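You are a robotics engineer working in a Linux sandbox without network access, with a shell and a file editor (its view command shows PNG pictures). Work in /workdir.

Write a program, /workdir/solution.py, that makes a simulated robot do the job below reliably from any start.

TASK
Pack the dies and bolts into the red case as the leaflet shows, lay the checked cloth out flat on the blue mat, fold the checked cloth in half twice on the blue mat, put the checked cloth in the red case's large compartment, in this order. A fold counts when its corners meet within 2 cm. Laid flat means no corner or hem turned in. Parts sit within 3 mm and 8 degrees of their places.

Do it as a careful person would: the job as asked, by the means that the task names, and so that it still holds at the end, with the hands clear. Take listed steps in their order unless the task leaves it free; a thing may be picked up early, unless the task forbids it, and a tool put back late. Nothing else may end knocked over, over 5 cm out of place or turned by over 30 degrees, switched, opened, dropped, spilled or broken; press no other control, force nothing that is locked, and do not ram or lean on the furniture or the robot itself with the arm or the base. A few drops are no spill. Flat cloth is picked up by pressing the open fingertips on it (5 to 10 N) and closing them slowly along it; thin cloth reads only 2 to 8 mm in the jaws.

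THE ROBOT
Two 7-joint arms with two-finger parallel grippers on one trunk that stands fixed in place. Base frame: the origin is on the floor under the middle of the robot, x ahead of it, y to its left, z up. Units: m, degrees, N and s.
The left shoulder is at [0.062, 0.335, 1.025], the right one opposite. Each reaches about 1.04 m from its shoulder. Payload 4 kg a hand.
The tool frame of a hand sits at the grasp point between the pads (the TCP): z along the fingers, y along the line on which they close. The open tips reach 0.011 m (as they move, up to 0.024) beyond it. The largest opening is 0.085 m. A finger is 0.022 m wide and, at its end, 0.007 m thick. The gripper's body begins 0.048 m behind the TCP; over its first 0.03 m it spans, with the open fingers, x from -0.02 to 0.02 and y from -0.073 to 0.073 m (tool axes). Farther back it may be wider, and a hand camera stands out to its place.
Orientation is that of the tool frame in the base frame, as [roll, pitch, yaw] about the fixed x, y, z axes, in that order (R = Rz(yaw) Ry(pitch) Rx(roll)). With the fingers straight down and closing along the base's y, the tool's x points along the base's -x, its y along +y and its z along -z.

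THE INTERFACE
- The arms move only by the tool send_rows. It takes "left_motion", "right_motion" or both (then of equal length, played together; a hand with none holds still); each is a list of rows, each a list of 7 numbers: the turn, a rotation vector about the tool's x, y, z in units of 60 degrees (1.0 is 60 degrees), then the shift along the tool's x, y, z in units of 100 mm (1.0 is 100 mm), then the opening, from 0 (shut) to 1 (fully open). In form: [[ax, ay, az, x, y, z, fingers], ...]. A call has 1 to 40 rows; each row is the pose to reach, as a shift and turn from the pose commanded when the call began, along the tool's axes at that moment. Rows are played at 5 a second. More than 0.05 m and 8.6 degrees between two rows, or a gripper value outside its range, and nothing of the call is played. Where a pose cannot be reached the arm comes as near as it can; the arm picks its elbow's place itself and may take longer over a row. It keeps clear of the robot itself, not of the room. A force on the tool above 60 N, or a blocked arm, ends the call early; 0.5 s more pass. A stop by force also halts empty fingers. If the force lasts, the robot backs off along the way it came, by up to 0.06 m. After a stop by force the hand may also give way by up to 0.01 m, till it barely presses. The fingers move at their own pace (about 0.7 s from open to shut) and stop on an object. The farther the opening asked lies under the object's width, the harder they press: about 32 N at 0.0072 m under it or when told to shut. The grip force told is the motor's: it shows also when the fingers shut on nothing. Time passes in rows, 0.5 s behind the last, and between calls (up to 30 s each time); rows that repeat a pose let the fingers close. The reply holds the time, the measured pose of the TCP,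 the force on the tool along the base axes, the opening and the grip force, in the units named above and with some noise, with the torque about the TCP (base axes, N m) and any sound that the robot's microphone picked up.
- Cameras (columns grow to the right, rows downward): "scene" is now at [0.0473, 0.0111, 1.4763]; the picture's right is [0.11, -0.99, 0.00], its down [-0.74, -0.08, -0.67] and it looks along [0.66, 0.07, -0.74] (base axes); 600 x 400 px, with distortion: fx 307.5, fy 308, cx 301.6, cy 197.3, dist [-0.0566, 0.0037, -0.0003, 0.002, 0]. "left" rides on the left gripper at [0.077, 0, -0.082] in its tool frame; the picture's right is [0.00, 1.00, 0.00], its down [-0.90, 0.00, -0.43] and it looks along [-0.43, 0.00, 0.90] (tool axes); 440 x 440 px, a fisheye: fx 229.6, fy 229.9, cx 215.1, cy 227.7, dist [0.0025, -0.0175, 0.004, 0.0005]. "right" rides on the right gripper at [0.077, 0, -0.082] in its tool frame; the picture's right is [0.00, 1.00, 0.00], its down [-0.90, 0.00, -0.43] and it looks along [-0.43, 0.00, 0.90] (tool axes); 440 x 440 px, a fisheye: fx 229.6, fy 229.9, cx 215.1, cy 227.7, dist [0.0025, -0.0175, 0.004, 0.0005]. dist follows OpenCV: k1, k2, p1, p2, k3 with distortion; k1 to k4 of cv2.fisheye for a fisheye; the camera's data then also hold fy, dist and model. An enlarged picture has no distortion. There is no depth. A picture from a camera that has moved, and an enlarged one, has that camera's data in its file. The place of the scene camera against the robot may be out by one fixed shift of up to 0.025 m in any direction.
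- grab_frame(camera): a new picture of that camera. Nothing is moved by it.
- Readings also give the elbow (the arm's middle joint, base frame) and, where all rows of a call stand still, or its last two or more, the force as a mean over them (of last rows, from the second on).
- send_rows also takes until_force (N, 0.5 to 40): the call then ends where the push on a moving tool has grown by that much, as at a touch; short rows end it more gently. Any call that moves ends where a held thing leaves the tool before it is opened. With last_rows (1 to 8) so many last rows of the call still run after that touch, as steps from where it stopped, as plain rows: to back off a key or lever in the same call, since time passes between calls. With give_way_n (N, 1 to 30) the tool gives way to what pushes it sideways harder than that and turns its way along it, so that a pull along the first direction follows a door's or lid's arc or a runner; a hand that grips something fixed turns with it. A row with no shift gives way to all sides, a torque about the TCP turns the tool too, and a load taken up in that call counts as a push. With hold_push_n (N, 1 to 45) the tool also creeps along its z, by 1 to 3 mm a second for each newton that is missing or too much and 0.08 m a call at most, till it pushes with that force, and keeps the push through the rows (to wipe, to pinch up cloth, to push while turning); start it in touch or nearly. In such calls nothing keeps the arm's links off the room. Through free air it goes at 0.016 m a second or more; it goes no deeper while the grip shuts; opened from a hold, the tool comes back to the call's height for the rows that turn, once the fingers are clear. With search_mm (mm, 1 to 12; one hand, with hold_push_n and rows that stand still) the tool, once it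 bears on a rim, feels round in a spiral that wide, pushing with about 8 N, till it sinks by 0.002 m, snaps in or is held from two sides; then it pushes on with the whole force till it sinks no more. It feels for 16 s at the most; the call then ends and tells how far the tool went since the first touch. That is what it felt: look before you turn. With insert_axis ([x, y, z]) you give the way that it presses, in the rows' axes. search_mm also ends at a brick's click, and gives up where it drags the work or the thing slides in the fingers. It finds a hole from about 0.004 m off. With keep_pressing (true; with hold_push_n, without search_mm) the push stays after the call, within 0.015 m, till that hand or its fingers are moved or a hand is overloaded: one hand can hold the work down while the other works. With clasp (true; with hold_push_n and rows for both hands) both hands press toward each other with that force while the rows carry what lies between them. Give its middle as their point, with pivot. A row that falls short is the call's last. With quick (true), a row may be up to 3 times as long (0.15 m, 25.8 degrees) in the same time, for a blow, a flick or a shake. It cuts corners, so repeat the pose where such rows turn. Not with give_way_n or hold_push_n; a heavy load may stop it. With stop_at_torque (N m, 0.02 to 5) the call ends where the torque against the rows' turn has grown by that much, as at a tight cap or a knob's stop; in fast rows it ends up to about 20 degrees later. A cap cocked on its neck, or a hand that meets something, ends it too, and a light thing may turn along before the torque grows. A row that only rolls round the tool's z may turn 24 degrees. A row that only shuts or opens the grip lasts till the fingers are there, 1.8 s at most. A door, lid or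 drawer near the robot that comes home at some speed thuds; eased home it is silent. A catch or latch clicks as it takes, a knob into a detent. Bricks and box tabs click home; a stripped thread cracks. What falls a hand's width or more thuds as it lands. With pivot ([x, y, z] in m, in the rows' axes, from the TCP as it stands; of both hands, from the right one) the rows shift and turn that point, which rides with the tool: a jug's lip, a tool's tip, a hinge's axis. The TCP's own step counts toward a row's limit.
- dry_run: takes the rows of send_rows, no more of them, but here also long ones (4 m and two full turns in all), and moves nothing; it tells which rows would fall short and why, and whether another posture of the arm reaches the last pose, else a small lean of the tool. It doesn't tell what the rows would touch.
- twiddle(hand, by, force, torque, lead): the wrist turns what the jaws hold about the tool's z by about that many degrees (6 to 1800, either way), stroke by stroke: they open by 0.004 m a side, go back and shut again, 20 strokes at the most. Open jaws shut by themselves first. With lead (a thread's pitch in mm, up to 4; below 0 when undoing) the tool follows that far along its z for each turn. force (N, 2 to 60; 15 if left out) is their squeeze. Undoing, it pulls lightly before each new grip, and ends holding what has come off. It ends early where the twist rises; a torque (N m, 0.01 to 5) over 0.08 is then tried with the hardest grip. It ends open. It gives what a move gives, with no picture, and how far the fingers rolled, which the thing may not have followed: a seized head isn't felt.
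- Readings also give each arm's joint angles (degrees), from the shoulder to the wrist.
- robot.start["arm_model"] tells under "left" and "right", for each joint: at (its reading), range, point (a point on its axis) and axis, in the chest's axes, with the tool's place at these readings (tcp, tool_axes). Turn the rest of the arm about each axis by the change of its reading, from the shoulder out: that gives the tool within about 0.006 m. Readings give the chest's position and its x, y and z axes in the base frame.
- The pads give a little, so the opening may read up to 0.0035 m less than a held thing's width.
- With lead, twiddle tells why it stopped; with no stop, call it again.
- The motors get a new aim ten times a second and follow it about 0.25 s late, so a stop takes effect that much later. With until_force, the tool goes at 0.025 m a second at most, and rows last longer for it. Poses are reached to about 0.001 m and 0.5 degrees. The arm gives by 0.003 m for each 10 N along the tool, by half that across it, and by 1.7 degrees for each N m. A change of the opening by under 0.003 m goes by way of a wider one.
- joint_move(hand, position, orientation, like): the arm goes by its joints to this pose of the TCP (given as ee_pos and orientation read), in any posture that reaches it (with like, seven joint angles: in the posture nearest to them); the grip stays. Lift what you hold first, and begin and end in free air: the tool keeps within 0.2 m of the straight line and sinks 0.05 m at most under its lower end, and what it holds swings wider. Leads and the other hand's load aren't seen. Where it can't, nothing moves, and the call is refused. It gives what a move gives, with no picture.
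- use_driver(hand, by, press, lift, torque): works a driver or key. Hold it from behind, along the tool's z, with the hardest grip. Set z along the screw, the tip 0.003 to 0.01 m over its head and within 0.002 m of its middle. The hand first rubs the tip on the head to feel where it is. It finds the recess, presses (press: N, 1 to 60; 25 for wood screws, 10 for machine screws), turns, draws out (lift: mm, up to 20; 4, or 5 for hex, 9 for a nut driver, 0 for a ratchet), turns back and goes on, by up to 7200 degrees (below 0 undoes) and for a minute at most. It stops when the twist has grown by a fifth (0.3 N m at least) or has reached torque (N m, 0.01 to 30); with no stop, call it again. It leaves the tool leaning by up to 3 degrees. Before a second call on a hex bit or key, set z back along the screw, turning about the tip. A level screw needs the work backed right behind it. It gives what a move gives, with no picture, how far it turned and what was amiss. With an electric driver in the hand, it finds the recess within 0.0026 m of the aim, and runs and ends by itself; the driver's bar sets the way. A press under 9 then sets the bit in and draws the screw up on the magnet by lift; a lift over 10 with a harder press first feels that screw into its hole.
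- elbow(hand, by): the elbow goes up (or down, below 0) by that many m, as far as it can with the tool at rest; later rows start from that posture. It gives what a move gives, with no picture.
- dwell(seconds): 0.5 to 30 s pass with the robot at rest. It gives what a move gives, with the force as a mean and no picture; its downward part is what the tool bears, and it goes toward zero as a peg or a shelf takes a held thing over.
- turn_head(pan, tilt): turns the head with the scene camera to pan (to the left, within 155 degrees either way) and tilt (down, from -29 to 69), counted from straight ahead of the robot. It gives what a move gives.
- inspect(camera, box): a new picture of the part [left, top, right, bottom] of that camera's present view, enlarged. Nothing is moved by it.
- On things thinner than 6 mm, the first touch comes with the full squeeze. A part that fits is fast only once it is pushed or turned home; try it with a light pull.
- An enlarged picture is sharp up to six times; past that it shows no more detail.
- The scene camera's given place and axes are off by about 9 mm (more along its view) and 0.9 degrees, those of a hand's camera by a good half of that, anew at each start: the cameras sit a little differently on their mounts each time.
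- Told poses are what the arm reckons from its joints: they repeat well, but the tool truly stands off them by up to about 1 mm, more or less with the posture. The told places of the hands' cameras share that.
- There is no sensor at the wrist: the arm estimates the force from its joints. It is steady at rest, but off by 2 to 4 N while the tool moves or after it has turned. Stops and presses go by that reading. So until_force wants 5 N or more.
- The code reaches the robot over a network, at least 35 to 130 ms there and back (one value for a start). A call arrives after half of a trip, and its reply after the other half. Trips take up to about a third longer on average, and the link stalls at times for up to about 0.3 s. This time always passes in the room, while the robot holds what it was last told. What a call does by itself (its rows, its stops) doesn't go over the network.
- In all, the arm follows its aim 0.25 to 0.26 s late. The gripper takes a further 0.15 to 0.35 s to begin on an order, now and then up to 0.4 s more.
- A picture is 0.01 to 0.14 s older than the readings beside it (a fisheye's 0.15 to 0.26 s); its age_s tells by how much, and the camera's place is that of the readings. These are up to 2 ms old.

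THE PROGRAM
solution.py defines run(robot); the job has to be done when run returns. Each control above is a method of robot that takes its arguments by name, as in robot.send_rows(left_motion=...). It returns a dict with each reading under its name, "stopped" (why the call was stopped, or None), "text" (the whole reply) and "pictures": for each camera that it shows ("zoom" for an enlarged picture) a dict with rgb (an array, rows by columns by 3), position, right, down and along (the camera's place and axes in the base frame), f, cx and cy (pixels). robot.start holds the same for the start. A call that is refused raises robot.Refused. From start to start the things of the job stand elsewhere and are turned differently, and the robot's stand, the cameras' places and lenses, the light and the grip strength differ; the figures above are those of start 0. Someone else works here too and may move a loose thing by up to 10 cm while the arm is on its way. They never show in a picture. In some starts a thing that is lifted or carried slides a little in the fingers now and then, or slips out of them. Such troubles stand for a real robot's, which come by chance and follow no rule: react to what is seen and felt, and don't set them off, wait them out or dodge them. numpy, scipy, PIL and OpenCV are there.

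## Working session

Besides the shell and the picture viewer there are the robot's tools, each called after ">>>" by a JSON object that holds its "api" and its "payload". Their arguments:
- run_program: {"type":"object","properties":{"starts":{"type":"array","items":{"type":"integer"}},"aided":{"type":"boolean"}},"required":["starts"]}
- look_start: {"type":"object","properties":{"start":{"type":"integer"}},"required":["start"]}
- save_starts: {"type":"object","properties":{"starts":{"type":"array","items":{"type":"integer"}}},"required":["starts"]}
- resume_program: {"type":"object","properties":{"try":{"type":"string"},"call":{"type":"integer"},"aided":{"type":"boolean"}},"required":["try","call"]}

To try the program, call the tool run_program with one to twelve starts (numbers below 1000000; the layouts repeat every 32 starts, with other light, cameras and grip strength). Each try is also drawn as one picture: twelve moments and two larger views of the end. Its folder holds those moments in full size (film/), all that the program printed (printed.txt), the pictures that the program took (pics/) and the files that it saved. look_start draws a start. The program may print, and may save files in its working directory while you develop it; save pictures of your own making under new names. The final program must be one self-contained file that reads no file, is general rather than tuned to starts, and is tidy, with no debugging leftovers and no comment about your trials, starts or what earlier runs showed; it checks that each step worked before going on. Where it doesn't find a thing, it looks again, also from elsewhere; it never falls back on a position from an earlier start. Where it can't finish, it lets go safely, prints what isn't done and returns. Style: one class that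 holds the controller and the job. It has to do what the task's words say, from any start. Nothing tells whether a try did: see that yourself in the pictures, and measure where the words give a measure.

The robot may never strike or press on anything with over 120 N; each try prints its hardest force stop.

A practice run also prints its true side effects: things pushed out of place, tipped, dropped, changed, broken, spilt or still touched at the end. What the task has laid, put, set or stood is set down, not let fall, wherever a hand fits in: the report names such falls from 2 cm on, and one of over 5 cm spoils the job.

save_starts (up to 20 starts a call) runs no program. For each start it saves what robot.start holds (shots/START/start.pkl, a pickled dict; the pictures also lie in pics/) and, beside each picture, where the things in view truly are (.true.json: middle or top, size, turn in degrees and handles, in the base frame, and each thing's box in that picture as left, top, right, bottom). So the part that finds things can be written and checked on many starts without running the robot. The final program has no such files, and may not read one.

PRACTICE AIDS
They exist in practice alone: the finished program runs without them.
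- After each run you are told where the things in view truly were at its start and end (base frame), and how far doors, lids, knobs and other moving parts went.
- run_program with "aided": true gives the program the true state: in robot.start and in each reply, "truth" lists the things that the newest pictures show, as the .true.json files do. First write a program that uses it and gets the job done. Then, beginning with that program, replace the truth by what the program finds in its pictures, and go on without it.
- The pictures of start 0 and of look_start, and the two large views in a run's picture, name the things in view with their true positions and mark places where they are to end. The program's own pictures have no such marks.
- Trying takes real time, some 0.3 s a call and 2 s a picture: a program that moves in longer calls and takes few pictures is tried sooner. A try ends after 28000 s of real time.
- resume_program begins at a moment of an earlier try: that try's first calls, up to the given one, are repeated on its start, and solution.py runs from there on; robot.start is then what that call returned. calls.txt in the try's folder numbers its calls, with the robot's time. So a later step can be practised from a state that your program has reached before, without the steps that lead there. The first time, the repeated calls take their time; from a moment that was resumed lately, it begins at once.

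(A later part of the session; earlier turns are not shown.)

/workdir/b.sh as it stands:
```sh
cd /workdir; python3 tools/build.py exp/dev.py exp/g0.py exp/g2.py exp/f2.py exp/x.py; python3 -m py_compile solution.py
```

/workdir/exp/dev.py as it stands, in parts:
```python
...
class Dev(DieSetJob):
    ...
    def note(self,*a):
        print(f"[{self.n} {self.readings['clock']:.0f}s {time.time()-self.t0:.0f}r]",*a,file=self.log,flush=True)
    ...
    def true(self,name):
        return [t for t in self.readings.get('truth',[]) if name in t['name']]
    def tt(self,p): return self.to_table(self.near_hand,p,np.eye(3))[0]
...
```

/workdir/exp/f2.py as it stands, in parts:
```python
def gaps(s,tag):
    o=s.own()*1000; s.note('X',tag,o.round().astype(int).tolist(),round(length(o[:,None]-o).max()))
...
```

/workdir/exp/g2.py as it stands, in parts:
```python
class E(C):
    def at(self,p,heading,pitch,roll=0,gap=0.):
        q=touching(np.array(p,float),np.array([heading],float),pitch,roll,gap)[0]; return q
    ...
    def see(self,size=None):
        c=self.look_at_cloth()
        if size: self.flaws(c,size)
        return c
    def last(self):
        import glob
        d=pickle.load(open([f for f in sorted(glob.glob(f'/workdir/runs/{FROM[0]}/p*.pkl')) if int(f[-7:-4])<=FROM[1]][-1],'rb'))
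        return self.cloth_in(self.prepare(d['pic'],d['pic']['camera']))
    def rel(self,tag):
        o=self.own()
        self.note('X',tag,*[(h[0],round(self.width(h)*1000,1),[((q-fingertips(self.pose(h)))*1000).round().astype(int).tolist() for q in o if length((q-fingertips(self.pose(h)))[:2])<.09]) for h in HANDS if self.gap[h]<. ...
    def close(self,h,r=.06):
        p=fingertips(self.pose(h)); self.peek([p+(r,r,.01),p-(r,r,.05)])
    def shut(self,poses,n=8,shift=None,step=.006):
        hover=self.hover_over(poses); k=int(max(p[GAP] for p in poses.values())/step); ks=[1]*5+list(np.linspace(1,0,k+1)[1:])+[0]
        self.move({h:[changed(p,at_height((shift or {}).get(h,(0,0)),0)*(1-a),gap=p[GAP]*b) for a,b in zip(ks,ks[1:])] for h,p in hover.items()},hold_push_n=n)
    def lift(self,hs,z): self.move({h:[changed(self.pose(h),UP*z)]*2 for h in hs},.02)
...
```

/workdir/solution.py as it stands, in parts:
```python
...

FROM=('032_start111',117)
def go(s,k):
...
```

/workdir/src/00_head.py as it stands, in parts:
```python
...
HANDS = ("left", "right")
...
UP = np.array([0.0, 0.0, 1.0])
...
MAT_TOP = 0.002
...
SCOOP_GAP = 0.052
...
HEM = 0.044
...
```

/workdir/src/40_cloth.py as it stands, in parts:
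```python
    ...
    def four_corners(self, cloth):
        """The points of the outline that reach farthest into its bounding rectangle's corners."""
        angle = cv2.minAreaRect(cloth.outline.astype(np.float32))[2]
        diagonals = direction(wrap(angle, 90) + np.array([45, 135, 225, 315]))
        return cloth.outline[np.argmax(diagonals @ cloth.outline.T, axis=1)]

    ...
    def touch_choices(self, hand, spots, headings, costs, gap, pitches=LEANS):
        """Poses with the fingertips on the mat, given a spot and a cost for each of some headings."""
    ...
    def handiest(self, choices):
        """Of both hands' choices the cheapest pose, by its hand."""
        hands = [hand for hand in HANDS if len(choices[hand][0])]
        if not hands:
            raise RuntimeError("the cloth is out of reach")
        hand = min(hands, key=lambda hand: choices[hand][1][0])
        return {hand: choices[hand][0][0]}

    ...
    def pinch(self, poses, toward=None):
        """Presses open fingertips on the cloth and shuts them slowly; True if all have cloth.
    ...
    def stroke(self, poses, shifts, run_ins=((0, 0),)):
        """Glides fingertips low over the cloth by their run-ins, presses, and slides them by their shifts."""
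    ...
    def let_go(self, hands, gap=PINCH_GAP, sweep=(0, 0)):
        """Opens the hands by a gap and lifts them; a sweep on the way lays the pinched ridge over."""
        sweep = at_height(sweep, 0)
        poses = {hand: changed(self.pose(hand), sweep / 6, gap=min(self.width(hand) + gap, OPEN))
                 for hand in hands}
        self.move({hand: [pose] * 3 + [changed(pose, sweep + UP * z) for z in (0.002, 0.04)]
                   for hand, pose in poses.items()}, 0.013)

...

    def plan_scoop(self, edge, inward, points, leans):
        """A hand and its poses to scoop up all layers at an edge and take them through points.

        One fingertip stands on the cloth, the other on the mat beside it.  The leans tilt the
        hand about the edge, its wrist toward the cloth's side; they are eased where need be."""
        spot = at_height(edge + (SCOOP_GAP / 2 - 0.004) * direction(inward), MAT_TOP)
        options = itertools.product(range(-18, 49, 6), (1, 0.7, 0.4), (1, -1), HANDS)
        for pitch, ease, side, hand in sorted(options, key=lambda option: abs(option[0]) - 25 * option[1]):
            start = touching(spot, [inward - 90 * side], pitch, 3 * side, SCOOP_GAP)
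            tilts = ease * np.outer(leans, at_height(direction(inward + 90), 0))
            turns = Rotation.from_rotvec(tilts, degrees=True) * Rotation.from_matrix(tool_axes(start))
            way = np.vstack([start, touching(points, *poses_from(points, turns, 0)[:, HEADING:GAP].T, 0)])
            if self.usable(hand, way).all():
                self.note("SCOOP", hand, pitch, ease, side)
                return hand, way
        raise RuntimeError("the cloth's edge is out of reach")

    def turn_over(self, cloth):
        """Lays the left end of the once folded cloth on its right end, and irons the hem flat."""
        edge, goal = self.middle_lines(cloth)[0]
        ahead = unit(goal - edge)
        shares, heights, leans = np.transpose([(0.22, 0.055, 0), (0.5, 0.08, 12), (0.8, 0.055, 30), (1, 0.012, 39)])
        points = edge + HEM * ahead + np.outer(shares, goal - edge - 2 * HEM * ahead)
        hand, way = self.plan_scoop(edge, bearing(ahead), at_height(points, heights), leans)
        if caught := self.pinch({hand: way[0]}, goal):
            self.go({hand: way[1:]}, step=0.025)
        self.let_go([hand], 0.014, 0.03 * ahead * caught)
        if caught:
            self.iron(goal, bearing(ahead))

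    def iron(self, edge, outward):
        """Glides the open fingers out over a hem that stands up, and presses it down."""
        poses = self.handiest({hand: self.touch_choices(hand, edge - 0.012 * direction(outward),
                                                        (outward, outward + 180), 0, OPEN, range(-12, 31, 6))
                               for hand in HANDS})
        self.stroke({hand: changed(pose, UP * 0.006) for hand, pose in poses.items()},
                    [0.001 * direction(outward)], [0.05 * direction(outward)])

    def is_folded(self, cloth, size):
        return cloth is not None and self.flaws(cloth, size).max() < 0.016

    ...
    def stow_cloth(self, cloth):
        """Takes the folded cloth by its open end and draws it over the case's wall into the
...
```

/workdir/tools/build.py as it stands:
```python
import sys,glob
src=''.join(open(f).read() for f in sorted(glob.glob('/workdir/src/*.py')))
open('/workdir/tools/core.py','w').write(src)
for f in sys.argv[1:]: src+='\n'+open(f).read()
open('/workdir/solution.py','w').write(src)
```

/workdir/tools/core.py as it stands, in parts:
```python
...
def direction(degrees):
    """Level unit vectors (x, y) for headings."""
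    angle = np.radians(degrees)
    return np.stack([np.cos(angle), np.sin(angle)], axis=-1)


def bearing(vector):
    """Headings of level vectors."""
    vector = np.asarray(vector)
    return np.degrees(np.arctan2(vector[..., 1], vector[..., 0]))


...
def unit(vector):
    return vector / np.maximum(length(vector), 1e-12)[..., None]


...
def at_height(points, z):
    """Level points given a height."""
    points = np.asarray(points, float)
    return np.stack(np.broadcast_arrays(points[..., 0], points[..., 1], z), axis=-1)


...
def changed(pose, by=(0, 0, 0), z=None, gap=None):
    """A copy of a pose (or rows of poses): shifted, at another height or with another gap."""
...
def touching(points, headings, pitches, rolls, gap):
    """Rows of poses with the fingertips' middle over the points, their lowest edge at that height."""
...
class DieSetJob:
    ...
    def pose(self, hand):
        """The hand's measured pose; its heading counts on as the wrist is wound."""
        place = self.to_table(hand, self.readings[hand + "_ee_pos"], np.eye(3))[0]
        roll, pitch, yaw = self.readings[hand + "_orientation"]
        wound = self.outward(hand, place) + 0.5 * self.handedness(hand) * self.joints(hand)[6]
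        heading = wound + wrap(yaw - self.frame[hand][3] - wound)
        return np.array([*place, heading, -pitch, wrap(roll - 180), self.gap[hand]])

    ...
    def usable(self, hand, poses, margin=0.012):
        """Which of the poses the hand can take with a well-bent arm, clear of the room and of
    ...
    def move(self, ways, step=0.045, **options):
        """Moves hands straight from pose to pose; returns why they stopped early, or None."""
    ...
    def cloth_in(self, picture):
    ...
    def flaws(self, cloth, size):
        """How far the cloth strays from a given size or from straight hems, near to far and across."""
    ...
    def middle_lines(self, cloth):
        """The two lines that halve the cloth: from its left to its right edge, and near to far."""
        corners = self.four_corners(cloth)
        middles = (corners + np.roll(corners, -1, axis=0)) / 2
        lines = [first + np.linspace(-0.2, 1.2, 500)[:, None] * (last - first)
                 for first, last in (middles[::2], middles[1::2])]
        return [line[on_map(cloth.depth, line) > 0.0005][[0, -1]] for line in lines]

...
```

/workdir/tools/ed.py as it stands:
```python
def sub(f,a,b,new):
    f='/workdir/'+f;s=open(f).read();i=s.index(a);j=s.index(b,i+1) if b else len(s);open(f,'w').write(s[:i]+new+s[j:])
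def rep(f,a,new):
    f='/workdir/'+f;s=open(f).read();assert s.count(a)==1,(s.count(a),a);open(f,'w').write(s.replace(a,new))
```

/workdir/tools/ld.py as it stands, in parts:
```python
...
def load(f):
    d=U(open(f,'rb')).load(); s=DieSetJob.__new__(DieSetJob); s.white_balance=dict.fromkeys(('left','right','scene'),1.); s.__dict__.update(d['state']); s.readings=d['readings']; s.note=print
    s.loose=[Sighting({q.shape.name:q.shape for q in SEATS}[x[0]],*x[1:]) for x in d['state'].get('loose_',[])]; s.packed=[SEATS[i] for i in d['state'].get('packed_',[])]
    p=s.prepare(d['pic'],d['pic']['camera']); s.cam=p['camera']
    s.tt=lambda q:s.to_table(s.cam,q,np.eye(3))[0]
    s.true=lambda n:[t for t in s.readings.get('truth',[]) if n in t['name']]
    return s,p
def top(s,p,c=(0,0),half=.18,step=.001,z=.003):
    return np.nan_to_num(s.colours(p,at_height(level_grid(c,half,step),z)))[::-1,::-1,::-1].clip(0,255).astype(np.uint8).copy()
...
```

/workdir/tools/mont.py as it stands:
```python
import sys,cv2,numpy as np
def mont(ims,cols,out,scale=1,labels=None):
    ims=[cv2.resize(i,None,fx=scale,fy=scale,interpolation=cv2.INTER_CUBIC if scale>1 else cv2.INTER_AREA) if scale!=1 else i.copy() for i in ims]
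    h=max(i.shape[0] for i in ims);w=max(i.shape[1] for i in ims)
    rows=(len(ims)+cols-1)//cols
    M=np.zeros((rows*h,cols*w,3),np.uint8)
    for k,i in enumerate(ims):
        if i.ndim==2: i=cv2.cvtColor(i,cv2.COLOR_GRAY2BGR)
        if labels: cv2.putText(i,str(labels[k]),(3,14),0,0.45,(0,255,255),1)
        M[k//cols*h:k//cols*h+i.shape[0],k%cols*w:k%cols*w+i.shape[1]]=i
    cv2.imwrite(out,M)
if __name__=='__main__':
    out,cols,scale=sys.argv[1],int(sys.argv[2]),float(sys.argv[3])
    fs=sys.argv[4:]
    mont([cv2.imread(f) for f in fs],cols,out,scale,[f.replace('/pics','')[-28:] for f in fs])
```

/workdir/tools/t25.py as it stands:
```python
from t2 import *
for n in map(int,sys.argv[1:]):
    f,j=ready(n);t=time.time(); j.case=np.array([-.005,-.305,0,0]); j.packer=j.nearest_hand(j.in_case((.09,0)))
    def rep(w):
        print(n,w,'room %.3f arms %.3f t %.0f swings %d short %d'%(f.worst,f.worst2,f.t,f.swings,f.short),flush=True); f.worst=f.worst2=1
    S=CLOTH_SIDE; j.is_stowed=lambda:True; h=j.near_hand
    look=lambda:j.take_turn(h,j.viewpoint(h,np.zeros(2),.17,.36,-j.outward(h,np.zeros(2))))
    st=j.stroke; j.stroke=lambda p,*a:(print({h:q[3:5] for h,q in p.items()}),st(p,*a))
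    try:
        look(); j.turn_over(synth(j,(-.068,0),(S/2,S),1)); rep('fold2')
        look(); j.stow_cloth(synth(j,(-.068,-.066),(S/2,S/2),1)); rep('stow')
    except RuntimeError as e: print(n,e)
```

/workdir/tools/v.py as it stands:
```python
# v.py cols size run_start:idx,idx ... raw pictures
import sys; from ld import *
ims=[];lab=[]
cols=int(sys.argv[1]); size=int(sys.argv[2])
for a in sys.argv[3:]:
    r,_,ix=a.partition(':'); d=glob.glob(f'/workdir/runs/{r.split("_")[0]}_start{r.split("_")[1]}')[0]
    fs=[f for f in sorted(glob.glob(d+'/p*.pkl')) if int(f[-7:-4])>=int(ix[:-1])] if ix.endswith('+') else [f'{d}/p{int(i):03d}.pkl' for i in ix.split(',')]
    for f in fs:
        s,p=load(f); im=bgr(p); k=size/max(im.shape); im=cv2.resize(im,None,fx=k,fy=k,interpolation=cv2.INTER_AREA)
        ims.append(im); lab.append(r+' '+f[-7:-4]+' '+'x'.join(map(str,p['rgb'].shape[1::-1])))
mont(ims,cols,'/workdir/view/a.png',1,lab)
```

```bash
cd /workdir && cat > exp/x.py <<'E'
FROM=('032_start111',117)
def go(s,k):
    c=s.last(); Eg=s.middle_lines(c)[0]; P={}; S={}
    V=[((18,3,.052),(18,3,.052),8),((0,3,.052),(0,0,.052),8),((18,3,.052),(18,5,.052),16)][k]; s.note('X',V)
    for h,e,o,sd,(pt,rl,gap) in zip(HANDS,Eg,Eg[::-1],(-1,1),V):
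        u=unit(o-e); P[h]=s.at((*(e+u*(gap/2-.004)),MAT_TOP),bearing(u)-90*sd,pt,rl*sd,gap); S[h]=u*gap/2
    s.shut(P,V[2],S,step=.0104); s.lift(HANDS,.012); s.rel('shut')
    for h in HANDS: s.close(h,.05)
    s.move({h:[changed(s.pose(h),at_height(S[h],.06))]*2 for h in HANDS},.02); s.rel('lift')
    for h in HANDS: s.close(h,.07)
E
echo 0 > K; sh b.sh
```

```text
(no output)
```

>>> {"api": "resume_program", "payload": {"try": "032_start111", "call": 117, "aided": true}}

```text
start 111: the program ran to its end; ended at 359 s after 8 calls; force stops 0; side effects: dc cloth is still touched; picture: runs/043_start111/film.png
truly, at the start (base frame, m): small socket die middle [0.695, 0.282, 0.751], turned 53.0 degrees; small spigot die middle [0.623, 0.409, 0.751], turned 45.0 degrees; medium socket die middle [0.623, 0.114, 0.754], turned -98.0 degrees; medium spigot die middle [0.63, 0.221, 0.754], turned -8.0 degrees; large socket die middle [0.521, 0.417, 0.753], turned -86.0 degrees; large spigot die middle [0.756, 0.428, 0.753], turned 34.0 degrees; die bolt middle [0.659, 0.454, 0.761], turned -129.0 degrees; die bolt middle [0.614, 0.357, 0.761], turned -71.0 degrees; checked cloth middle [0.842, 0.368, 0.756], its own corners [[0.801, 0.444, 0.743], [0.867, 0.427, 0.742], [0.807, 0.256, 0.741], [0.779, 0.409, 0.741]], 25% lying open; blue mat top [0.697, 0.06, 0.742], turned -90.0 degrees; red case's large compartment top [0.629, -0.245, 0.744], turned -90.0 degrees
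truly, at the end (base frame, m): small socket die middle [0.695, 0.282, 0.751], turned 53.0 degrees; small spigot die middle [0.623, 0.409, 0.751], turned 45.0 degrees; medium socket die middle [0.519, 0.322, 0.752], turned -102.0 degrees; medium spigot die middle [0.632, 0.23, 0.754], turned -14.0 degrees; large socket die middle [0.521, 0.417, 0.753], turned -86.0 degrees; large spigot die middle [0.756, 0.428, 0.753], turned 34.0 degrees; die bolt middle [0.659, 0.454, 0.761], turned -129.0 degrees; die bolt middle [0.614, 0.357, 0.761], turned -71.0 degrees; checked cloth middle [0.624, 0.061, 0.776], its own corners [[0.584, -0.036, 0.814], [0.574, 0.188, 0.745], [0.573, 0.125, 0.836], [0.583, -0.031, 0.827]], 34% lying open; blue mat top [0.697, 0.06, 0.742], turned -90.0 degrees; red case's large compartment top [0.629, -0.245, 0.744], turned -90.0 degrees; red die case middle [0.692, -0.245, 0.752], turned -90.0 degrees; leaflet middle [1.004, -0.002, 0.873], turned -94.0 degrees
[0 349s 0r] X ((18,3,0.052),(18,3,0.052),8)
[3 357s 30r] X shut ('l',2.4,[[-56,12,18],[-56,1,31]]) ('r',2.7,[[-48,-38,8],[-43,-36,13]])
[6 359s 45r] X lift ('l',2.4,[[-58,9,25]]) ('r',2.7,[[-47,-39,5],[-48,-34,18]])
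```

>>> {"api": "resume_program", "payload": {"try": "032_start111", "call": 117, "aided": true}}

```text
start 111: the program ran to its end; ended at 359 s after 8 calls; force stops 0; side effects: dc cloth is still touched; picture: runs/044_start111/film.png
truly, at the start (base frame, m): small socket die middle [0.695, 0.282, 0.751], turned 53.0 degrees; small spigot die middle [0.623, 0.409, 0.751], turned 45.0 degrees; medium socket die middle [0.623, 0.114, 0.754], turned -98.0 degrees; medium spigot die middle [0.63, 0.221, 0.754], turned -8.0 degrees; large socket die middle [0.521, 0.417, 0.753], turned -86.0 degrees; large spigot die middle [0.756, 0.428, 0.753], turned 34.0 degrees; die bolt middle [0.659, 0.454, 0.761], turned -129.0 degrees; die bolt middle [0.614, 0.357, 0.761], turned -71.0 degrees; checked cloth middle [0.842, 0.368, 0.756], its own corners [[0.801, 0.444, 0.743], [0.867, 0.427, 0.742], [0.807, 0.256, 0.741], [0.779, 0.409, 0.741]], 25% lying open; blue mat top [0.697, 0.06, 0.742], turned -90.0 degrees; red case's large compartment top [0.629, -0.245, 0.744], turned -90.0 degrees
truly, at the end (base frame, m): small socket die middle [0.695, 0.282, 0.751], turned 53.0 degrees; small spigot die middle [0.623, 0.409, 0.751], turned 45.0 degrees; medium socket die middle [0.519, 0.322, 0.752], turned -102.0 degrees; medium spigot die middle [0.632, 0.23, 0.754], turned -14.0 degrees; large socket die middle [0.521, 0.417, 0.753], turned -86.0 degrees; large spigot die middle [0.756, 0.428, 0.753], turned 34.0 degrees; die bolt middle [0.659, 0.454, 0.761], turned -129.0 degrees; die bolt middle [0.614, 0.357, 0.761], turned -71.0 degrees; checked cloth middle [0.623, 0.057, 0.782], its own corners [[0.583, -0.04, 0.791], [0.582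, 0.153, 0.818], [0.581, 0.152, 0.819], [0.587, -0.037, 0.821]], 29% lying open; blue mat top [0.697, 0.06, 0.742], turned -90.0 degrees; red case's large compartment top [0.629, -0.245, 0.744], turned -90.0 degrees; red die case middle [0.692, -0.245, 0.752], turned -90.0 degrees; leaflet middle [1.004, -0.002, 0.873], turned -94.0 degrees
[0 349s 0r] X ((0,3,0.052),(0,0,0.052),8)
[3 357s 29r] X shut ('l',2.4,[[-48,34,7],[-51,32,7]]) ('r',2.4,[[-48,-43,-6],[-40,-38,12]])
[6 359s 39r] X lift ('l',2.4,[[-48,36,6],[-49,35,7]]) ('r',2.4,[[-47,-40,-18],[-43,-37,12]])
```

```bash
cd /workdir/tools && python3 v.py 4 380 043_111:0+ 044_111:0+
```

```text
(no output)
```

View /workdir/view/a.png

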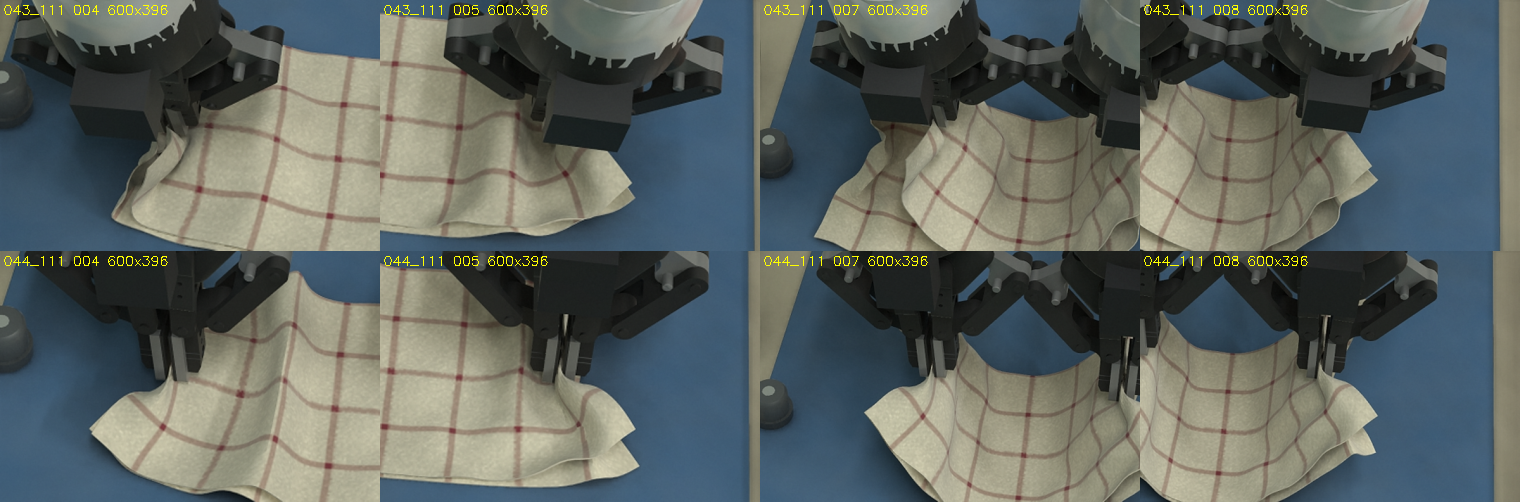

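```bash
cd /workdir/tools && python3 - <<'E'
from ed import *
f='src/40_cloth.py'
sub(f,'    def plan_scoop','    def is_folded','''    def plan_scoop(self, edge, inward, points, leans):
        """A hand and its poses to scoop up all layers at an edge and take them through points.

        One fingertip stands flat on the cloth, the other on the mat beside it.  The leans tilt
        the hand about the edge, its wrist toward the cloth's side."""
        spot = at_height(edge + (SCOOP_GAP / 2 - 0.004) * direction(inward), MAT_TOP)
        options = itertools.product((0, -6, 6, 12), range(-18, 37, 6), (1, 0.7, 0.4), (1, -1), HANDS)
        for first, last, ease, side, hand in sorted(options, key=lambda o: 6 * abs(o[0]) + abs(o[1]) - 40 * o[2]):
            heading = [inward - 90 * side]
            way = np.vstack([touching(spot, heading, first, 3 * side, SCOOP_GAP),
                             touching(points, heading, np.linspace(first, last, len(points)), side * ease * leans, 0)])
            if self.usable(hand, way).all():
                self.note("SCOOP", hand, first, last, ease, side)
                return hand, way
        raise RuntimeError("the cloth's edge is out of reach")

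    def turn_over(self, cloth, share=0.5):
        """Lays the left end of the once folded cloth on its right end, and irons the corners flat."""
        corners = self.four_corners(cloth)
        edge, goal = (1 - share) * corners[[0, 3]] + share * corners[[1, 2]]
        ahead = unit(goal - edge)
        shares, heights, leans = np.transpose([(0.22, 0.055, 0), (0.5, 0.08, -12), (0.8, 0.055, -30), (1, 0.012, -36)])
        points = edge + HEM * ahead + np.outer(shares, goal - edge - 2 * HEM * ahead)
        hand, way = self.plan_scoop(edge, bearing(ahead), at_height(points, heights), leans)
        if caught := self.pinch({hand: way[0]}, goal):
            self.go({hand: way[1:]}, step=0.025)
        self.let_go([hand], 0.014, 0.03 * ahead * caught)
        if caught:
            self.iron(corners[2], bearing(ahead) - 30)

    def iron(self, corner, outward):
        """Glides the fingers out over a corner that stands up, and presses it down."""
        spot = corner - 0.012 * direction(outward - 15)
        poses = self.handiest({hand: self.touch_choices(hand, spot, outward + np.arange(0, 360, 90), 0, 0.008, range(-12, 31, 6))
                               for hand in HANDS})
        self.stroke({hand: changed(pose, UP * 0.006) for hand, pose in poses.items()},
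                    [0.001 * direction(outward)], [0.05 * direction(outward)])

''')
E
cd ..; cat > exp/x.py <<'E'
FROM=('032_start111',117)
def go(s,k):
    s.turn_over(s.last(),(.5,.3)[k]); c=s.see((.5,.5)); gaps(s,'seen'); s.note('X',s.stow_cloth(c)); gaps(s,'end')
E
echo 0 > K; sh b.sh; cd tools; python3 t25.py 15 24 1 3 | grep -v room
```

```text
SCOOP left 0 6 0.4 -1
{'left': array([-28.7631,   0.    ])}
SCOOP right 0 0 1 1
SCOOP left 0 0 0.7 -1
{'left': array([-28.7631,   0.    ])}
SCOOP right 0 0 1 1
SCOOP left 0 0 1 -1
{'left': array([-28.7631,   0.    ])}
SCOOP left 0 0 1 1
SCOOP right 0 0 1 -1
{'right': array([61.2369,  0.    ])}
SCOOP right 0 0 1 1
```

>>> {"api": "resume_program", "payload": {"try": "032_start111", "call": 117, "aided": true}}

```text
start 111: the program ran to its end; ended at 388 s after 20 calls; force stops 0; side effects: none; picture: runs/045_start111/film.png
truly, at the start (base frame, m): small socket die middle [0.695, 0.282, 0.751], turned 53.0 degrees; small spigot die middle [0.623, 0.409, 0.751], turned 45.0 degrees; medium socket die middle [0.623, 0.114, 0.754], turned -98.0 degrees; medium spigot die middle [0.63, 0.221, 0.754], turned -8.0 degrees; large socket die middle [0.521, 0.417, 0.753], turned -86.0 degrees; large spigot die middle [0.756, 0.428, 0.753], turned 34.0 degrees; die bolt middle [0.659, 0.454, 0.761], turned -129.0 degrees; die bolt middle [0.614, 0.357, 0.761], turned -71.0 degrees; checked cloth middle [0.842, 0.368, 0.756], its own corners [[0.801, 0.444, 0.743], [0.867, 0.427, 0.742], [0.807, 0.256, 0.741], [0.779, 0.409, 0.741]], 25% lying open; blue mat top [0.697, 0.06, 0.742], turned -90.0 degrees; red case's large compartment top [0.629, -0.245, 0.744], turned -90.0 degrees
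truly, at the end (base frame, m): small socket die middle [0.695, 0.282, 0.751], turned 53.0 degrees; small spigot die middle [0.623, 0.409, 0.751], turned 45.0 degrees; medium socket die middle [0.519, 0.322, 0.752], turned -102.0 degrees; medium spigot die middle [0.632, 0.23, 0.754], turned -14.0 degrees; large socket die middle [0.521, 0.417, 0.753], turned -86.0 degrees; large spigot die middle [0.756, 0.428, 0.753], turned 34.0 degrees; die bolt middle [0.659, 0.454, 0.761], turned -129.0 degrees; die bolt middle [0.614, 0.357, 0.761], turned -71.0 degrees; checked cloth middle [0.625, -0.238, 0.75], its own corners [[0.57, -0.303, 0.745], [0.568, -0.302, 0.75], [0.569, -0.301, 0.749], [0.568, -0.303, 0.745]], 25% lying open; blue mat top [0.697, 0.06, 0.742], turned -90.0 degrees; red case's large compartment top [0.629, -0.245, 0.744], turned -90.0 degrees; red die case middle [0.692, -0.245, 0.752], turned -90.0 degrees
[3 356s 29r] X pinch [[-131,-135,5],[-113,120,7],[-117,98,40],[-128,-131,5]] 256
[4 359s 51r] X down [[-131,-135,4],[-106,-49,20],[-123,-87,37],[-128,-132,5]] 91
[6 362s 61r] X let go [[-131,-136,4],[-130,-121,16],[-126,-124,11],[-128,-132,5]] 19
[10 369s 77r] X ironed [[-131,-136,4],[-131,-122,10],[-126,-124,10],[-128,-132,4]] 15
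[12 371s 80r] X seen [[-131,-136,4],[-131,-122,10],[-126,-124,10],[-128,-132,4]] 15
[15 379s 100r] X pinch [[-115,-120,3],[-125,-115,23],[-127,-111,16],[-118,-118,3]] 23
[16 382s 116r] X down [[-119,-363,5],[-121,-363,24],[-123,-359,20],[-122,-364,5]] 19
[18 385s 125r] X let go [[-126,-363,5],[-128,-362,10],[-127,-361,9],[-128,-363,5]] 5
[20 388s 129r] X True
[20 388s 129r] X end [[-126,-363,5],[-128,-362,10],[-127,-361,9],[-128,-363,5]] 5
```

>>> {"api": "resume_program", "payload": {"try": "032_start111", "call": 117, "aided": true}}

```text
start 111: the program ran to its end; ended at 390 s after 20 calls; force stops 0; side effects: none; picture: runs/046_start111/film.png
truly, at the start (base frame, m): small socket die middle [0.695, 0.282, 0.751], turned 53.0 degrees; small spigot die middle [0.623, 0.409, 0.751], turned 45.0 degrees; medium socket die middle [0.623, 0.114, 0.754], turned -98.0 degrees; medium spigot die middle [0.63, 0.221, 0.754], turned -8.0 degrees; large socket die middle [0.521, 0.417, 0.753], turned -86.0 degrees; large spigot die middle [0.756, 0.428, 0.753], turned 34.0 degrees; die bolt middle [0.659, 0.454, 0.761], turned -129.0 degrees; die bolt middle [0.614, 0.357, 0.761], turned -71.0 degrees; checked cloth middle [0.842, 0.368, 0.756], its own corners [[0.801, 0.444, 0.743], [0.867, 0.427, 0.742], [0.807, 0.256, 0.741], [0.779, 0.409, 0.741]], 25% lying open; blue mat top [0.697, 0.06, 0.742], turned -90.0 degrees; red case's large compartment top [0.629, -0.245, 0.744], turned -90.0 degrees
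truly, at the end (base frame, m): small socket die middle [0.695, 0.282, 0.751], turned 53.0 degrees; small spigot die middle [0.623, 0.409, 0.751], turned 45.0 degrees; medium socket die middle [0.519, 0.322, 0.752], turned -102.0 degrees; medium spigot die middle [0.632, 0.23, 0.754], turned -14.0 degrees; large socket die middle [0.521, 0.417, 0.753], turned -86.0 degrees; large spigot die middle [0.756, 0.428, 0.753], turned 34.0 degrees; die bolt middle [0.659, 0.454, 0.761], turned -129.0 degrees; die bolt middle [0.614, 0.357, 0.761], turned -71.0 degrees; checked cloth middle [0.622, -0.222, 0.748], its own corners [[0.565, -0.292, 0.745], [0.612, -0.191, 0.75], [0.574, -0.296, 0.75], [0.564, -0.292, 0.745]], 26% lying open; blue mat top [0.697, 0.06, 0.742], turned -90.0 degrees; red case's large compartment top [0.629, -0.245, 0.744], turned -90.0 degrees; red die case middle [0.692, -0.245, 0.752], turned -90.0 degrees
[3 357s 21r] X pinch [[-131,-135,5],[-116,127,5],[-112,123,22],[-129,-130,5]] 262
[4 360s 35r] X down [[-131,-135,5],[-90,-28,24],[-101,-50,45],[-129,-130,5]] 116
[6 362s 43r] X let go [[-131,-135,3],[-80,-31,23],[-123,-133,6],[-129,-130,4]] 118
[10 370s 59r] X ironed [[-131,-135,3],[-80,-31,22],[-123,-134,6],[-129,-130,4]] 117
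[12 373s 62r] X seen [[-131,-135,3],[-80,-31,22],[-123,-134,6],[-129,-130,4]] 117
[15 382s 87r] X pinch [[-121,-115,3],[-83,-15,17],[-121,-108,32],[-126,-110,7]] 108
[16 385s 104r] X down [[-124,-362,5],[-81,-262,11],[-117,-360,30],[-124,-362,5]] 109
[18 388s 114r] X let go [[-131,-352,5],[-84,-251,10],[-122,-356,10],[-132,-352,5]] 112
[20 390s 118r] X True
[20 390s 118r] X end [[-131,-352,5],[-84,-251,10],[-122,-356,10],[-132,-352,5]] 112
```

```bash
cd /workdir/tools && python3 v.py 4 380 045_111:0+ 046_111:0+; grep -hE "flaw|STOWED" ../runs/04[56]_start111/log.txt
```

```text
[12 371s 80r] flaw [0.0039 0.0027] 4 0.0039
[20 388s 129r] STOWED 0.23871840512637943 0.0
[12 373s 62r] flaw [0.0053 0.0034] 3 0.0053
[20 390s 118r] STOWED 0.25284442862228546 0.0
```

View /workdir/view/a.png

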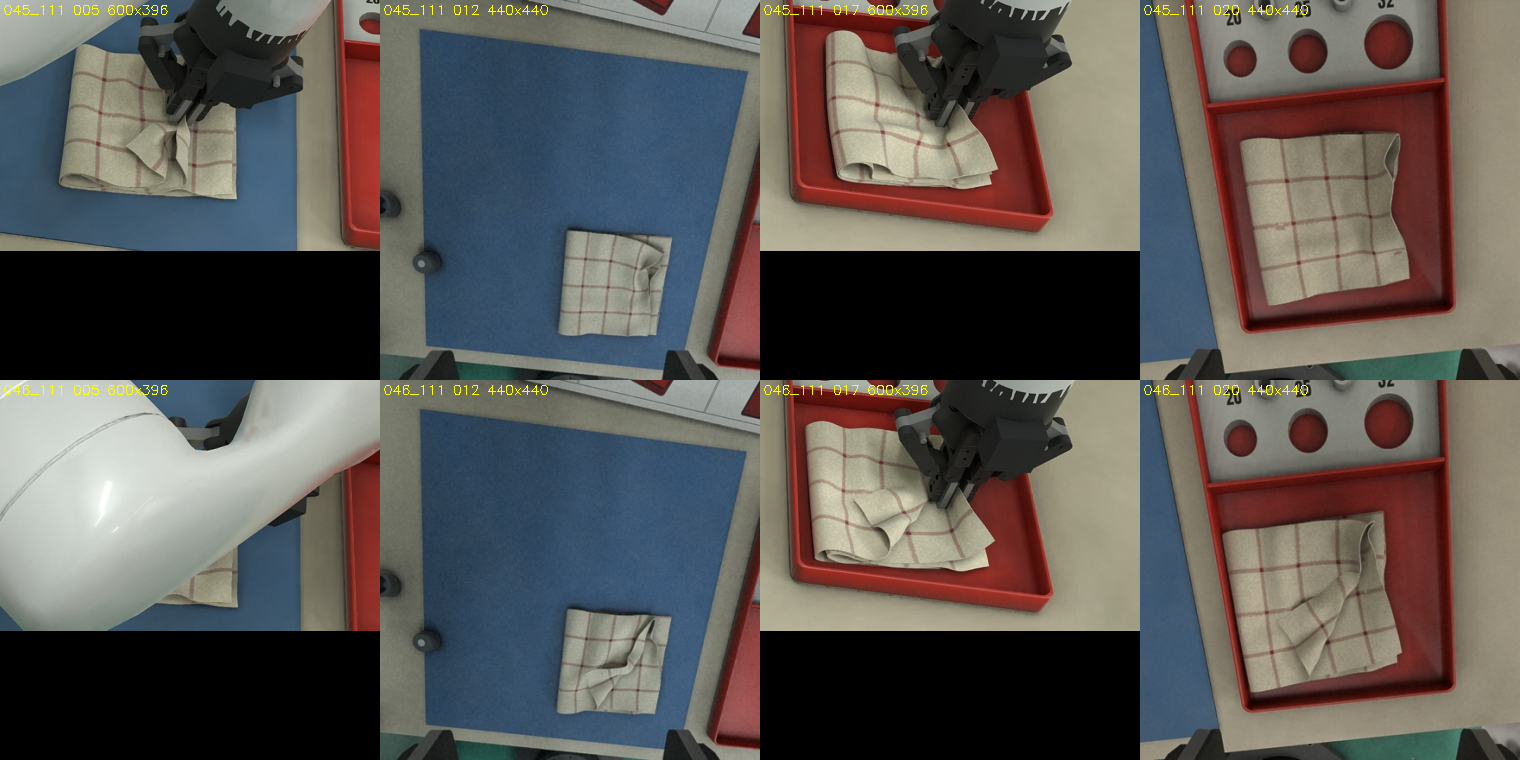

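```bash
cd /workdir/tools && cat cf.py ld.py | head -50; python3 fs.py 032 | cut -c1-330
```

```text
# cf.py cols scale RUN [lo hi]: looks at folded cloth, centred; true corners with heights
import sys; from ld import *
ims=[];lab=[];cols=int(sys.argv[1]);sc=float(sys.argv[2]); lo,hi=map(float,sys.argv[4:6]) if len(sys.argv)>4 else (0,.42); H=.11 if hi<.45 else .155
for d in sorted(glob.glob(f'/workdir/runs/{sys.argv[3]}*'),key=lambda d:int(d.split('start')[1])):
    fold=False
    for l in open(d+'/log.txt'):
        if '] FOLD' in l: fold=True
        if '] CLOTH' in l and (fold or 'CLOTH 0 ' in l):
            fold=False; n=int(l.split()[0][1:]); s,p=load(f'{d}/p{n:03d}.pkl'); t=s.true('checked cloth')[0]; c=s.tt(t['centre'])[:2]
            if not lo<t['lies_open']<hi: continue
            im=top(s,p,c,H,.001/sc,.007); px=lambda q:(int((H+c[1]-q[1])*1000*sc),int((H+c[0]-q[0])*1000*sc))
            for q in t['own_corners']: q=s.tt(q); cv2.circle(im,px(q),3,(0,255,0) if q[2]>.0055 else (0,0,255),1)
            ims.append(im); lab.append(f"{d.split('start')[1]} #{n} {t['lies_open']}")
mont(ims,cols,'/workdir/view/a.png',1,lab)
import sys,pickle,glob,re; sys.path.insert(0,'/workdir/tools')
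from core import *
import core
from mont import mont
np.set_printoptions(precision=4,suppress=True,linewidth=200)
class U(pickle.Unpickler):
    def find_class(s,m,n):
        try: return super().find_class(m,n)
        except Exception: return getattr(core,n)
def load(f):
    d=U(open(f,'rb')).load(); s=DieSetJob.__new__(DieSetJob); s.white_balance=dict.fromkeys(('left','right','scene'),1.); s.__dict__.update(d['state']); s.readings=d['readings']; s.note=print
    s.loose=[Sighting({q.shape.name:q.shape for q in SEATS}[x[0]],*x[1:]) for x in d['state'].get('loose_',[])]; s.packed=[SEATS[i] for i in d['state'].get('packed_',[])]
    p=s.prepare(d['pic'],d['pic']['camera']); s.cam=p['camera']
    s.tt=lambda q:s.to_table(s.cam,q,np.eye(3))[0]
    s.true=lambda n:[t for t in s.readings.get('truth',[]) if n in t['name']]
    return s,p
def top(s,p,c=(0,0),half=.18,step=.001,z=.003):
    return np.nan_to_num(s.colours(p,at_height(level_grid(c,half,step),z)))[::-1,::-1,::-1].clip(0,255).astype(np.uint8).copy()
def bgr(p): return p['rgb'][...,::-1].astype(np.uint8).copy()
def recal(d):
    """calibration of an old run, redone with the present code"""
    fs=sorted(glob.glob(d+'/p*.pkl')); s,_=load(fs[7]); st=pickle.load(open(f"/workdir/shots/{d.split('start')[1]}/start.pkl",'rb'))
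    for k in (0,3):
        V=[load(f)[1] for f in fs[k:k+3]]; h=V[0]['camera']; s.readings=st; V=[s.prepare(st['pictures'][h],h)]+V; s.readings=load(fs[k+2])[0].readings; s.chance=np.random.default_rng(0); s.e=s.calibrate(h,V)
    return s
def upd(f,s0):
    s,p=load(f); s.frame=s0.frame; s.mount=s0.mount; s.white_balance=s0.white_balance; s.chance=np.random.default_rng(0); return s,p
96  RuntimeError: an arm is held up (row 2: joint 4 at its end (1 is at the shoulder 
100  RuntimeError: an arm is held up (stopped in row 1 (left hand): the arm was block 
101 37 Ly59 Ly65 Ly71 Ly74 Ly72 Ly69 Ly73 Ly76 Ly71 Ly70 Ly7542 Ly43 Ly80 s89 s95 s95 s95 s s96 Ly92 s s97 s s96 s96 Ly91 s s97 s97 s s97 Ly86 s95 s95 Ly77 Ly81 s s93 s96 s95 Ly87 s96 s TimeoutError: cap 
105  RuntimeError: an arm is held up (stopped in row 1 (left hand): the arm was block 
108 36 L68 L86 s91 s90 s92 L78 L71 L76 L77 L86 s93 s95 s95 s97 s96 L93 s96 s97 s99
  direct #171 488s |#180 .5 (4 5) f5 |#188 .51 (2 11) |#197 .26 <17,18> f12 SHIFT STOW0.26,0.000 |#204  <22,23> 
111 38 L47 L89 s93 s97 s99 s99 s98 L93 s98 s97 s98
  direct #109 321s |#117 .5 (3 4) f7 |#125 .5 (3 6) |#131 .48 (5 9) |#139 .48 (4 9) |#145 .46 (5 13) |#153 .47 (5 12) |#159 .47 (5 12) f95  <<#153the arms cannot reach the crease>>
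   L46 L44 L84 s85 s87 L85 s85 s87 L82 s88 s88 s89 L85 s85 s86 L95 s97
  edge #279 810s |#290 .5 (8 9) f5 |#295 .5 (8 13) |#304 .27 <37,38> f15 SHIFT STOW0.30,0.230 |#312  (43 122) 
115 28 L50 L70 L80 L67 L51 L56 L75 L87 s93 s95 s85 L92 s92 s96 s96 s95 L91 s95 s97 s97
  edge #187 578s |#195 .5 (3 6) f7 |#200 .51 (7 12) |#209 .25 <17,17> f11 SHIFT STOW0.26,0.000 |#217  <42,42> 
116 42 L79 L93 s96 s96 s98 s99 s99 L95 s99 s98
  edge #103 283s |#113 .52 (10 12) f8 |#118 .52 (9 16) |#127 .26 <22,22> f10 SHIFT |#135 .27 <18,18> |#142 .24 <191,192> f111 
   L30 L28 L37 L76 L76 L78 L85 s84 s94 L89 s96 s96 s96 L89 s95 s96 s96 L92 s90 s95
  direct #289 832s |#297 .49 (5 10) f20 |#299 .49 (5 10) |#301 .49 (5 10) f96 
   L94 s94 s TimeoutError: cap 
117 46 L60 L90 s96 s99 s97 s98 s98 L93 s99 s100 s99
  direct #115 329s |#124 .5 (6 8) f7 |#132 .5 (1 14) |#138 .45 (6 11) |#146 .45 (5 14) |#155 .25 <46,46> f15 SHIFT |#162 .26 <50,50> |#169 .29 (35 36) f154 
   L53 L51 L81 s89 s98 s98 s98
  edge #217 628s |#226 .51 (4 4) f5 |#231 .49 (4 5) |#237 .46 (3 9) |#242 .46 (6 9) |#251 .24 <16,16> f13 SHIFT STOW0.26,0.000 |#259  <27,32> 
118 31 L <<#38an arm is held up (stopped in row 27 (left hand): the force >>26 L33 L39 L41 L37 L38 L38 L69 L69 L60 L71 L80 s88 s91 s96 s95 s96 L91 s94 s96 s97 s96 L92 s91 s93 s96 s96 s98 s97 L90 s98 s95 s95 L92 s97 s98 s TimeoutError: cap 
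120 28 L32 L38 L56 L68 L79 s87 s88 L88 s89 s92 s97 s96 s97
  edge #129 399s |#137 .51 (5 6) f5 |#142 .49 (5 9) |#151 .26 <30,30> f11 SHIFT |#159 .31 <136,136> |#165 .3 <131,131> f112 
   L <<#170an arm is held up (stopped in row 27 (left hand): the force >>2134 L91 s95 s97 s96
  direct #220 662s |#228 .5 (15 30) f25 |#230 .5 (15 30) |#232 .5 (15 30) f110 
   L47 L51 L55 L54 L <<#272an arm is held up (stopped in row 30 (left hand): the arm wa>>22 TimeoutError: cap 
121 41 L38 L42 L42 L65 L90 s91 s92 L94 s95 s97 s99 s98
  direct #118 362s |#127 .51 (3 4) f7 |#135 .5 (3 5) |#141 .47 (4 6) |#149 .47 (3 6) |#155 .47 (3 6) f97  <<#149the arms cannot reach the crease>>
   L49 L46 L43 L92 s91 s95 s96 s93
  edge #215 626s |#223 .88 (226 231) f72 |#225 .88 (226 231) |#227 .88 (226 231) f26 |#233 .97 (255 257) f9 |#239 .97 (259 261) f6  s s
  edge #239 686s |#247 .51 (3 4) f7 |#252 .51 (4 9) |#258 .47 (8 8) |#263 .48 (8 8) |#269 .48 (8 8) f95  <<#263the arms cannot reach the crease>>
   L47 L44 L49 L54 L89 s TimeoutError: cap 
```

```bash
cd /workdir/tools && cat > sp.py <<'E'
# cache of spread looks: sp.py RUN -> /tmp/spRUN.pkl
import sys; from ld import *
out=[]
for d in sorted(glob.glob(f'/workdir/runs/{sys.argv[1]}_*'),key=lambda d:int(d.split('start')[1])):
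    act=''
    for l in open(d+'/log.txt'):
        if '] PAIR' in l: act='L'
        if '] SMOOTH' in l and 'inf' not in l: w=list(map(float,l.split('[')[-1].strip(' ]\n').split())); act='s'+('+-'[w[0]<0]+'x' if abs(w[0])>abs(w[1]) else '+-'[w[1]<0]+'y')
        if '] CLOTH' in l and 'CLOTH 0 ' not in l and 'None' not in l and float(l.split('CLOTH ')[1].split()[0])>.055 and act:
            n=int(l.split()[0][1:]); s,p=load(f'{d}/p{n:03d}.pkl'); t=s.true('checked cloth'); c=s.cloth_in(p)
            out.append(dict(st=int(d.split('start')[1]),n=n,act=act,c=tuple(c._replace(tips=[tuple(x) for x in c.tips])),im=top(s,p,c.outline.mean(0),.155,.001,.004),open=t[0]['lies_open'] if t else 0,top=t[0]['top_z']-.742 if t else 0,own=np.array([s.tt(q) for q in t[0]['own_corners']]) if t else None,f=s.flaws(c,(1,1)))); act=''
pickle.dump(out,open(f'/tmp/sp{sys.argv[1]}.pkl','wb'))
E
python3 sp.py 032; python3 - <<'E'
from ld import *
D=pickle.load(open('/tmp/sp032.pkl','rb')); last=None
for d in D:
    if d['st']!=last: print('\n',d['st'],end=': '); last=d['st']
    print(f"{d['act']}{d['open']*100:.0f}/{d['f'][0]*1000:.0f},{d['f'][1]*1000:.0f}/{sum(t[3] for t in d['c'][4])}",end=' ')
S=[d for d in D if .009<d['f'].max()<.02][::2][:24]
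mont([d['im'] for d in S],6,'/workdir/view/a.png',.82,[f"{d['st']}#{d['n']} {d['act']}{d['open']*100:.0f} f{d['f'][0]*1000:.0f},{d['f'][1]*1000:.0f} c{sum(t[3] for t in d['c'][4])} z{d['top']*1000:.0f}" for d in S])
E
```

```text
 101: L80/49,36/4 s+y89/17,33/2 s-y95/12,27/3 s+y95/12,10/4 s-x95/18,15/5 s-y96/14,12/3 L92/25,13/3 s-y97/16,11/3 s+y96/21,11/4 s-y96/16,13/3 L91/24,13/3 s-y97/15,11/3 s+y97/23,11/4 s-y97/15,20/3 L86/23,38/1 s+y95/19,15/2 s-y95/29,27/3 L81/41,22/2 s-y93/23,32/3 s+y96/12,17/2 s-y95/21,22/3 L87/25,30/3 s+y96/15,19/3 
 108: L86/39,19/4 s-x91/25,12/4 s+x90/28,11/4 s-x92/21,12/3 L78/27,39/3 L86/14,28/3 s-y93/37,16/3 s+x95/14,19/2 s+y95/17,22/3 s-y97/11,6/3 s-x96/23,8/4 L93/9,29/3 s+y96/7,7/4 s-y97/8,5/4 s-x99/7,6/4 
 111: L89/29,23/4 s-y93/10,14/4 s+y97/10,16/4 s-y99/8,8/4 s-x99/5,9/4 s+y98/6,22/6 L93/16,26/4 s-y98/8,6/4 s+y97/6,16/5 s-y98/8,5/4 L84/13,37/3 s+y85/18,33/2 s-y87/24,23/4 L85/25,23/4 s+y85/23,30/6 s-y87/26,23/4 L82/21,50/3 s+y88/18,26/5 s-y88/21,24/4 s-x89/14,20/4 L85/23,28/4 s-y85/12,26/3 s+y86/33,26/3 L95/9,10/4 s+y97/5,6/4 
 115: L80/17,38/4 L87/39,28/4 s-y93/32,12/4 s-x95/16,13/3 s+y85/20,30/3 L92/17,21/2 s+y92/7,18/2 s-y96/10,8/4 s+x96/7,11/3 s+y95/8,18/5 L91/11,28/4 s+y95/10,12/3 s-y97/9,5/4 s-x97/5,7/4 
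 116: L79/36,29/4 L93/11,22/3 s+y96/11,11/4 s-y96/9,5/4 s-x98/16,6/4 s+x99/8,5/4 s-x99/18,8/4 L95/11,19/4 s+y99/8,6/4 s-y98/6,5/4 L78/31,40/3 L85/26,44/4 s+y84/25,33/4 s-y94/24,19/3 L89/17,16/4 s+y96/16,18/4 s-y96/22,14/4 s+x96/18,16/3 L89/23,21/4 s-y95/15,13/3 s+y96/16,10/4 s+x96/19,14/4 L92/21,16/4 s+y90/13,22/3 s-y95/8,10/4 L94/18,22/3 s-y94/25,15/4 
 117: L90/13,30/3 s+y96/14,10/4 s-y99/13,5/3 s+x97/7,10/4 s+y98/8,7/4 s-x98/5,17/3 L93/20,21/4 s-y99/7,6/4 s+y100/7,5/4 s-x99/4,7/4 L81/27,43/3 s+y89/34,23/4 s-x98/8,7/4 s-y98/7,5/4 s+x98/7,4/4 
 118: L80/7,62/3 s-y88/5,39/3 s+y91/8,15/3 s-y96/7,13/3 s+y95/10,13/3 s-x96/9,15/3 L91/9,43/3 s-y94/17,15/2 s+y96/9,12/3 s-y97/9,13/3 s+y96/8,14/3 L92/8,33/2 s-y91/6,23/3 s+y93/11,13/3 s-y96/13,12/3 s-x96/9,7/3 s+x98/5,11/3 s+y97/8,11/3 L90/9,47/2 s+y98/7,11/4 s-y95/9,15/2 s+y95/13,13/3 L92/9,40/2 s+y97/9,11/3 s-y98/7,13/3 
 120: L79/14,66/5 s+y87/10,42/3 s-y88/24,22/4 L88/12,24/1 s+y89/13,26/3 s-y92/10,15/4 s+y97/8,7/4 s-x96/8,10/4 s-y97/9,11/4 L91/13,19/4 s-y95/11,8/4 s+y97/7,6/4 s-x96/9,9/4 
 121: L90/11,45/3 s-y91/29,14/3 s-x92/12,20/3 L94/14,17/4 s-y95/11,11/4 s+y97/10,7/4 s-x99/6,10/4 s-y98/5,4/4 L92/18,27/3 s-y91/10,26/3 s+y95/13,8/4 s+x96/11,12/4 s-x93/9,6/4 s+x97/9,7/4 s-y97/6,4/4 L89/14,39/4 
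```

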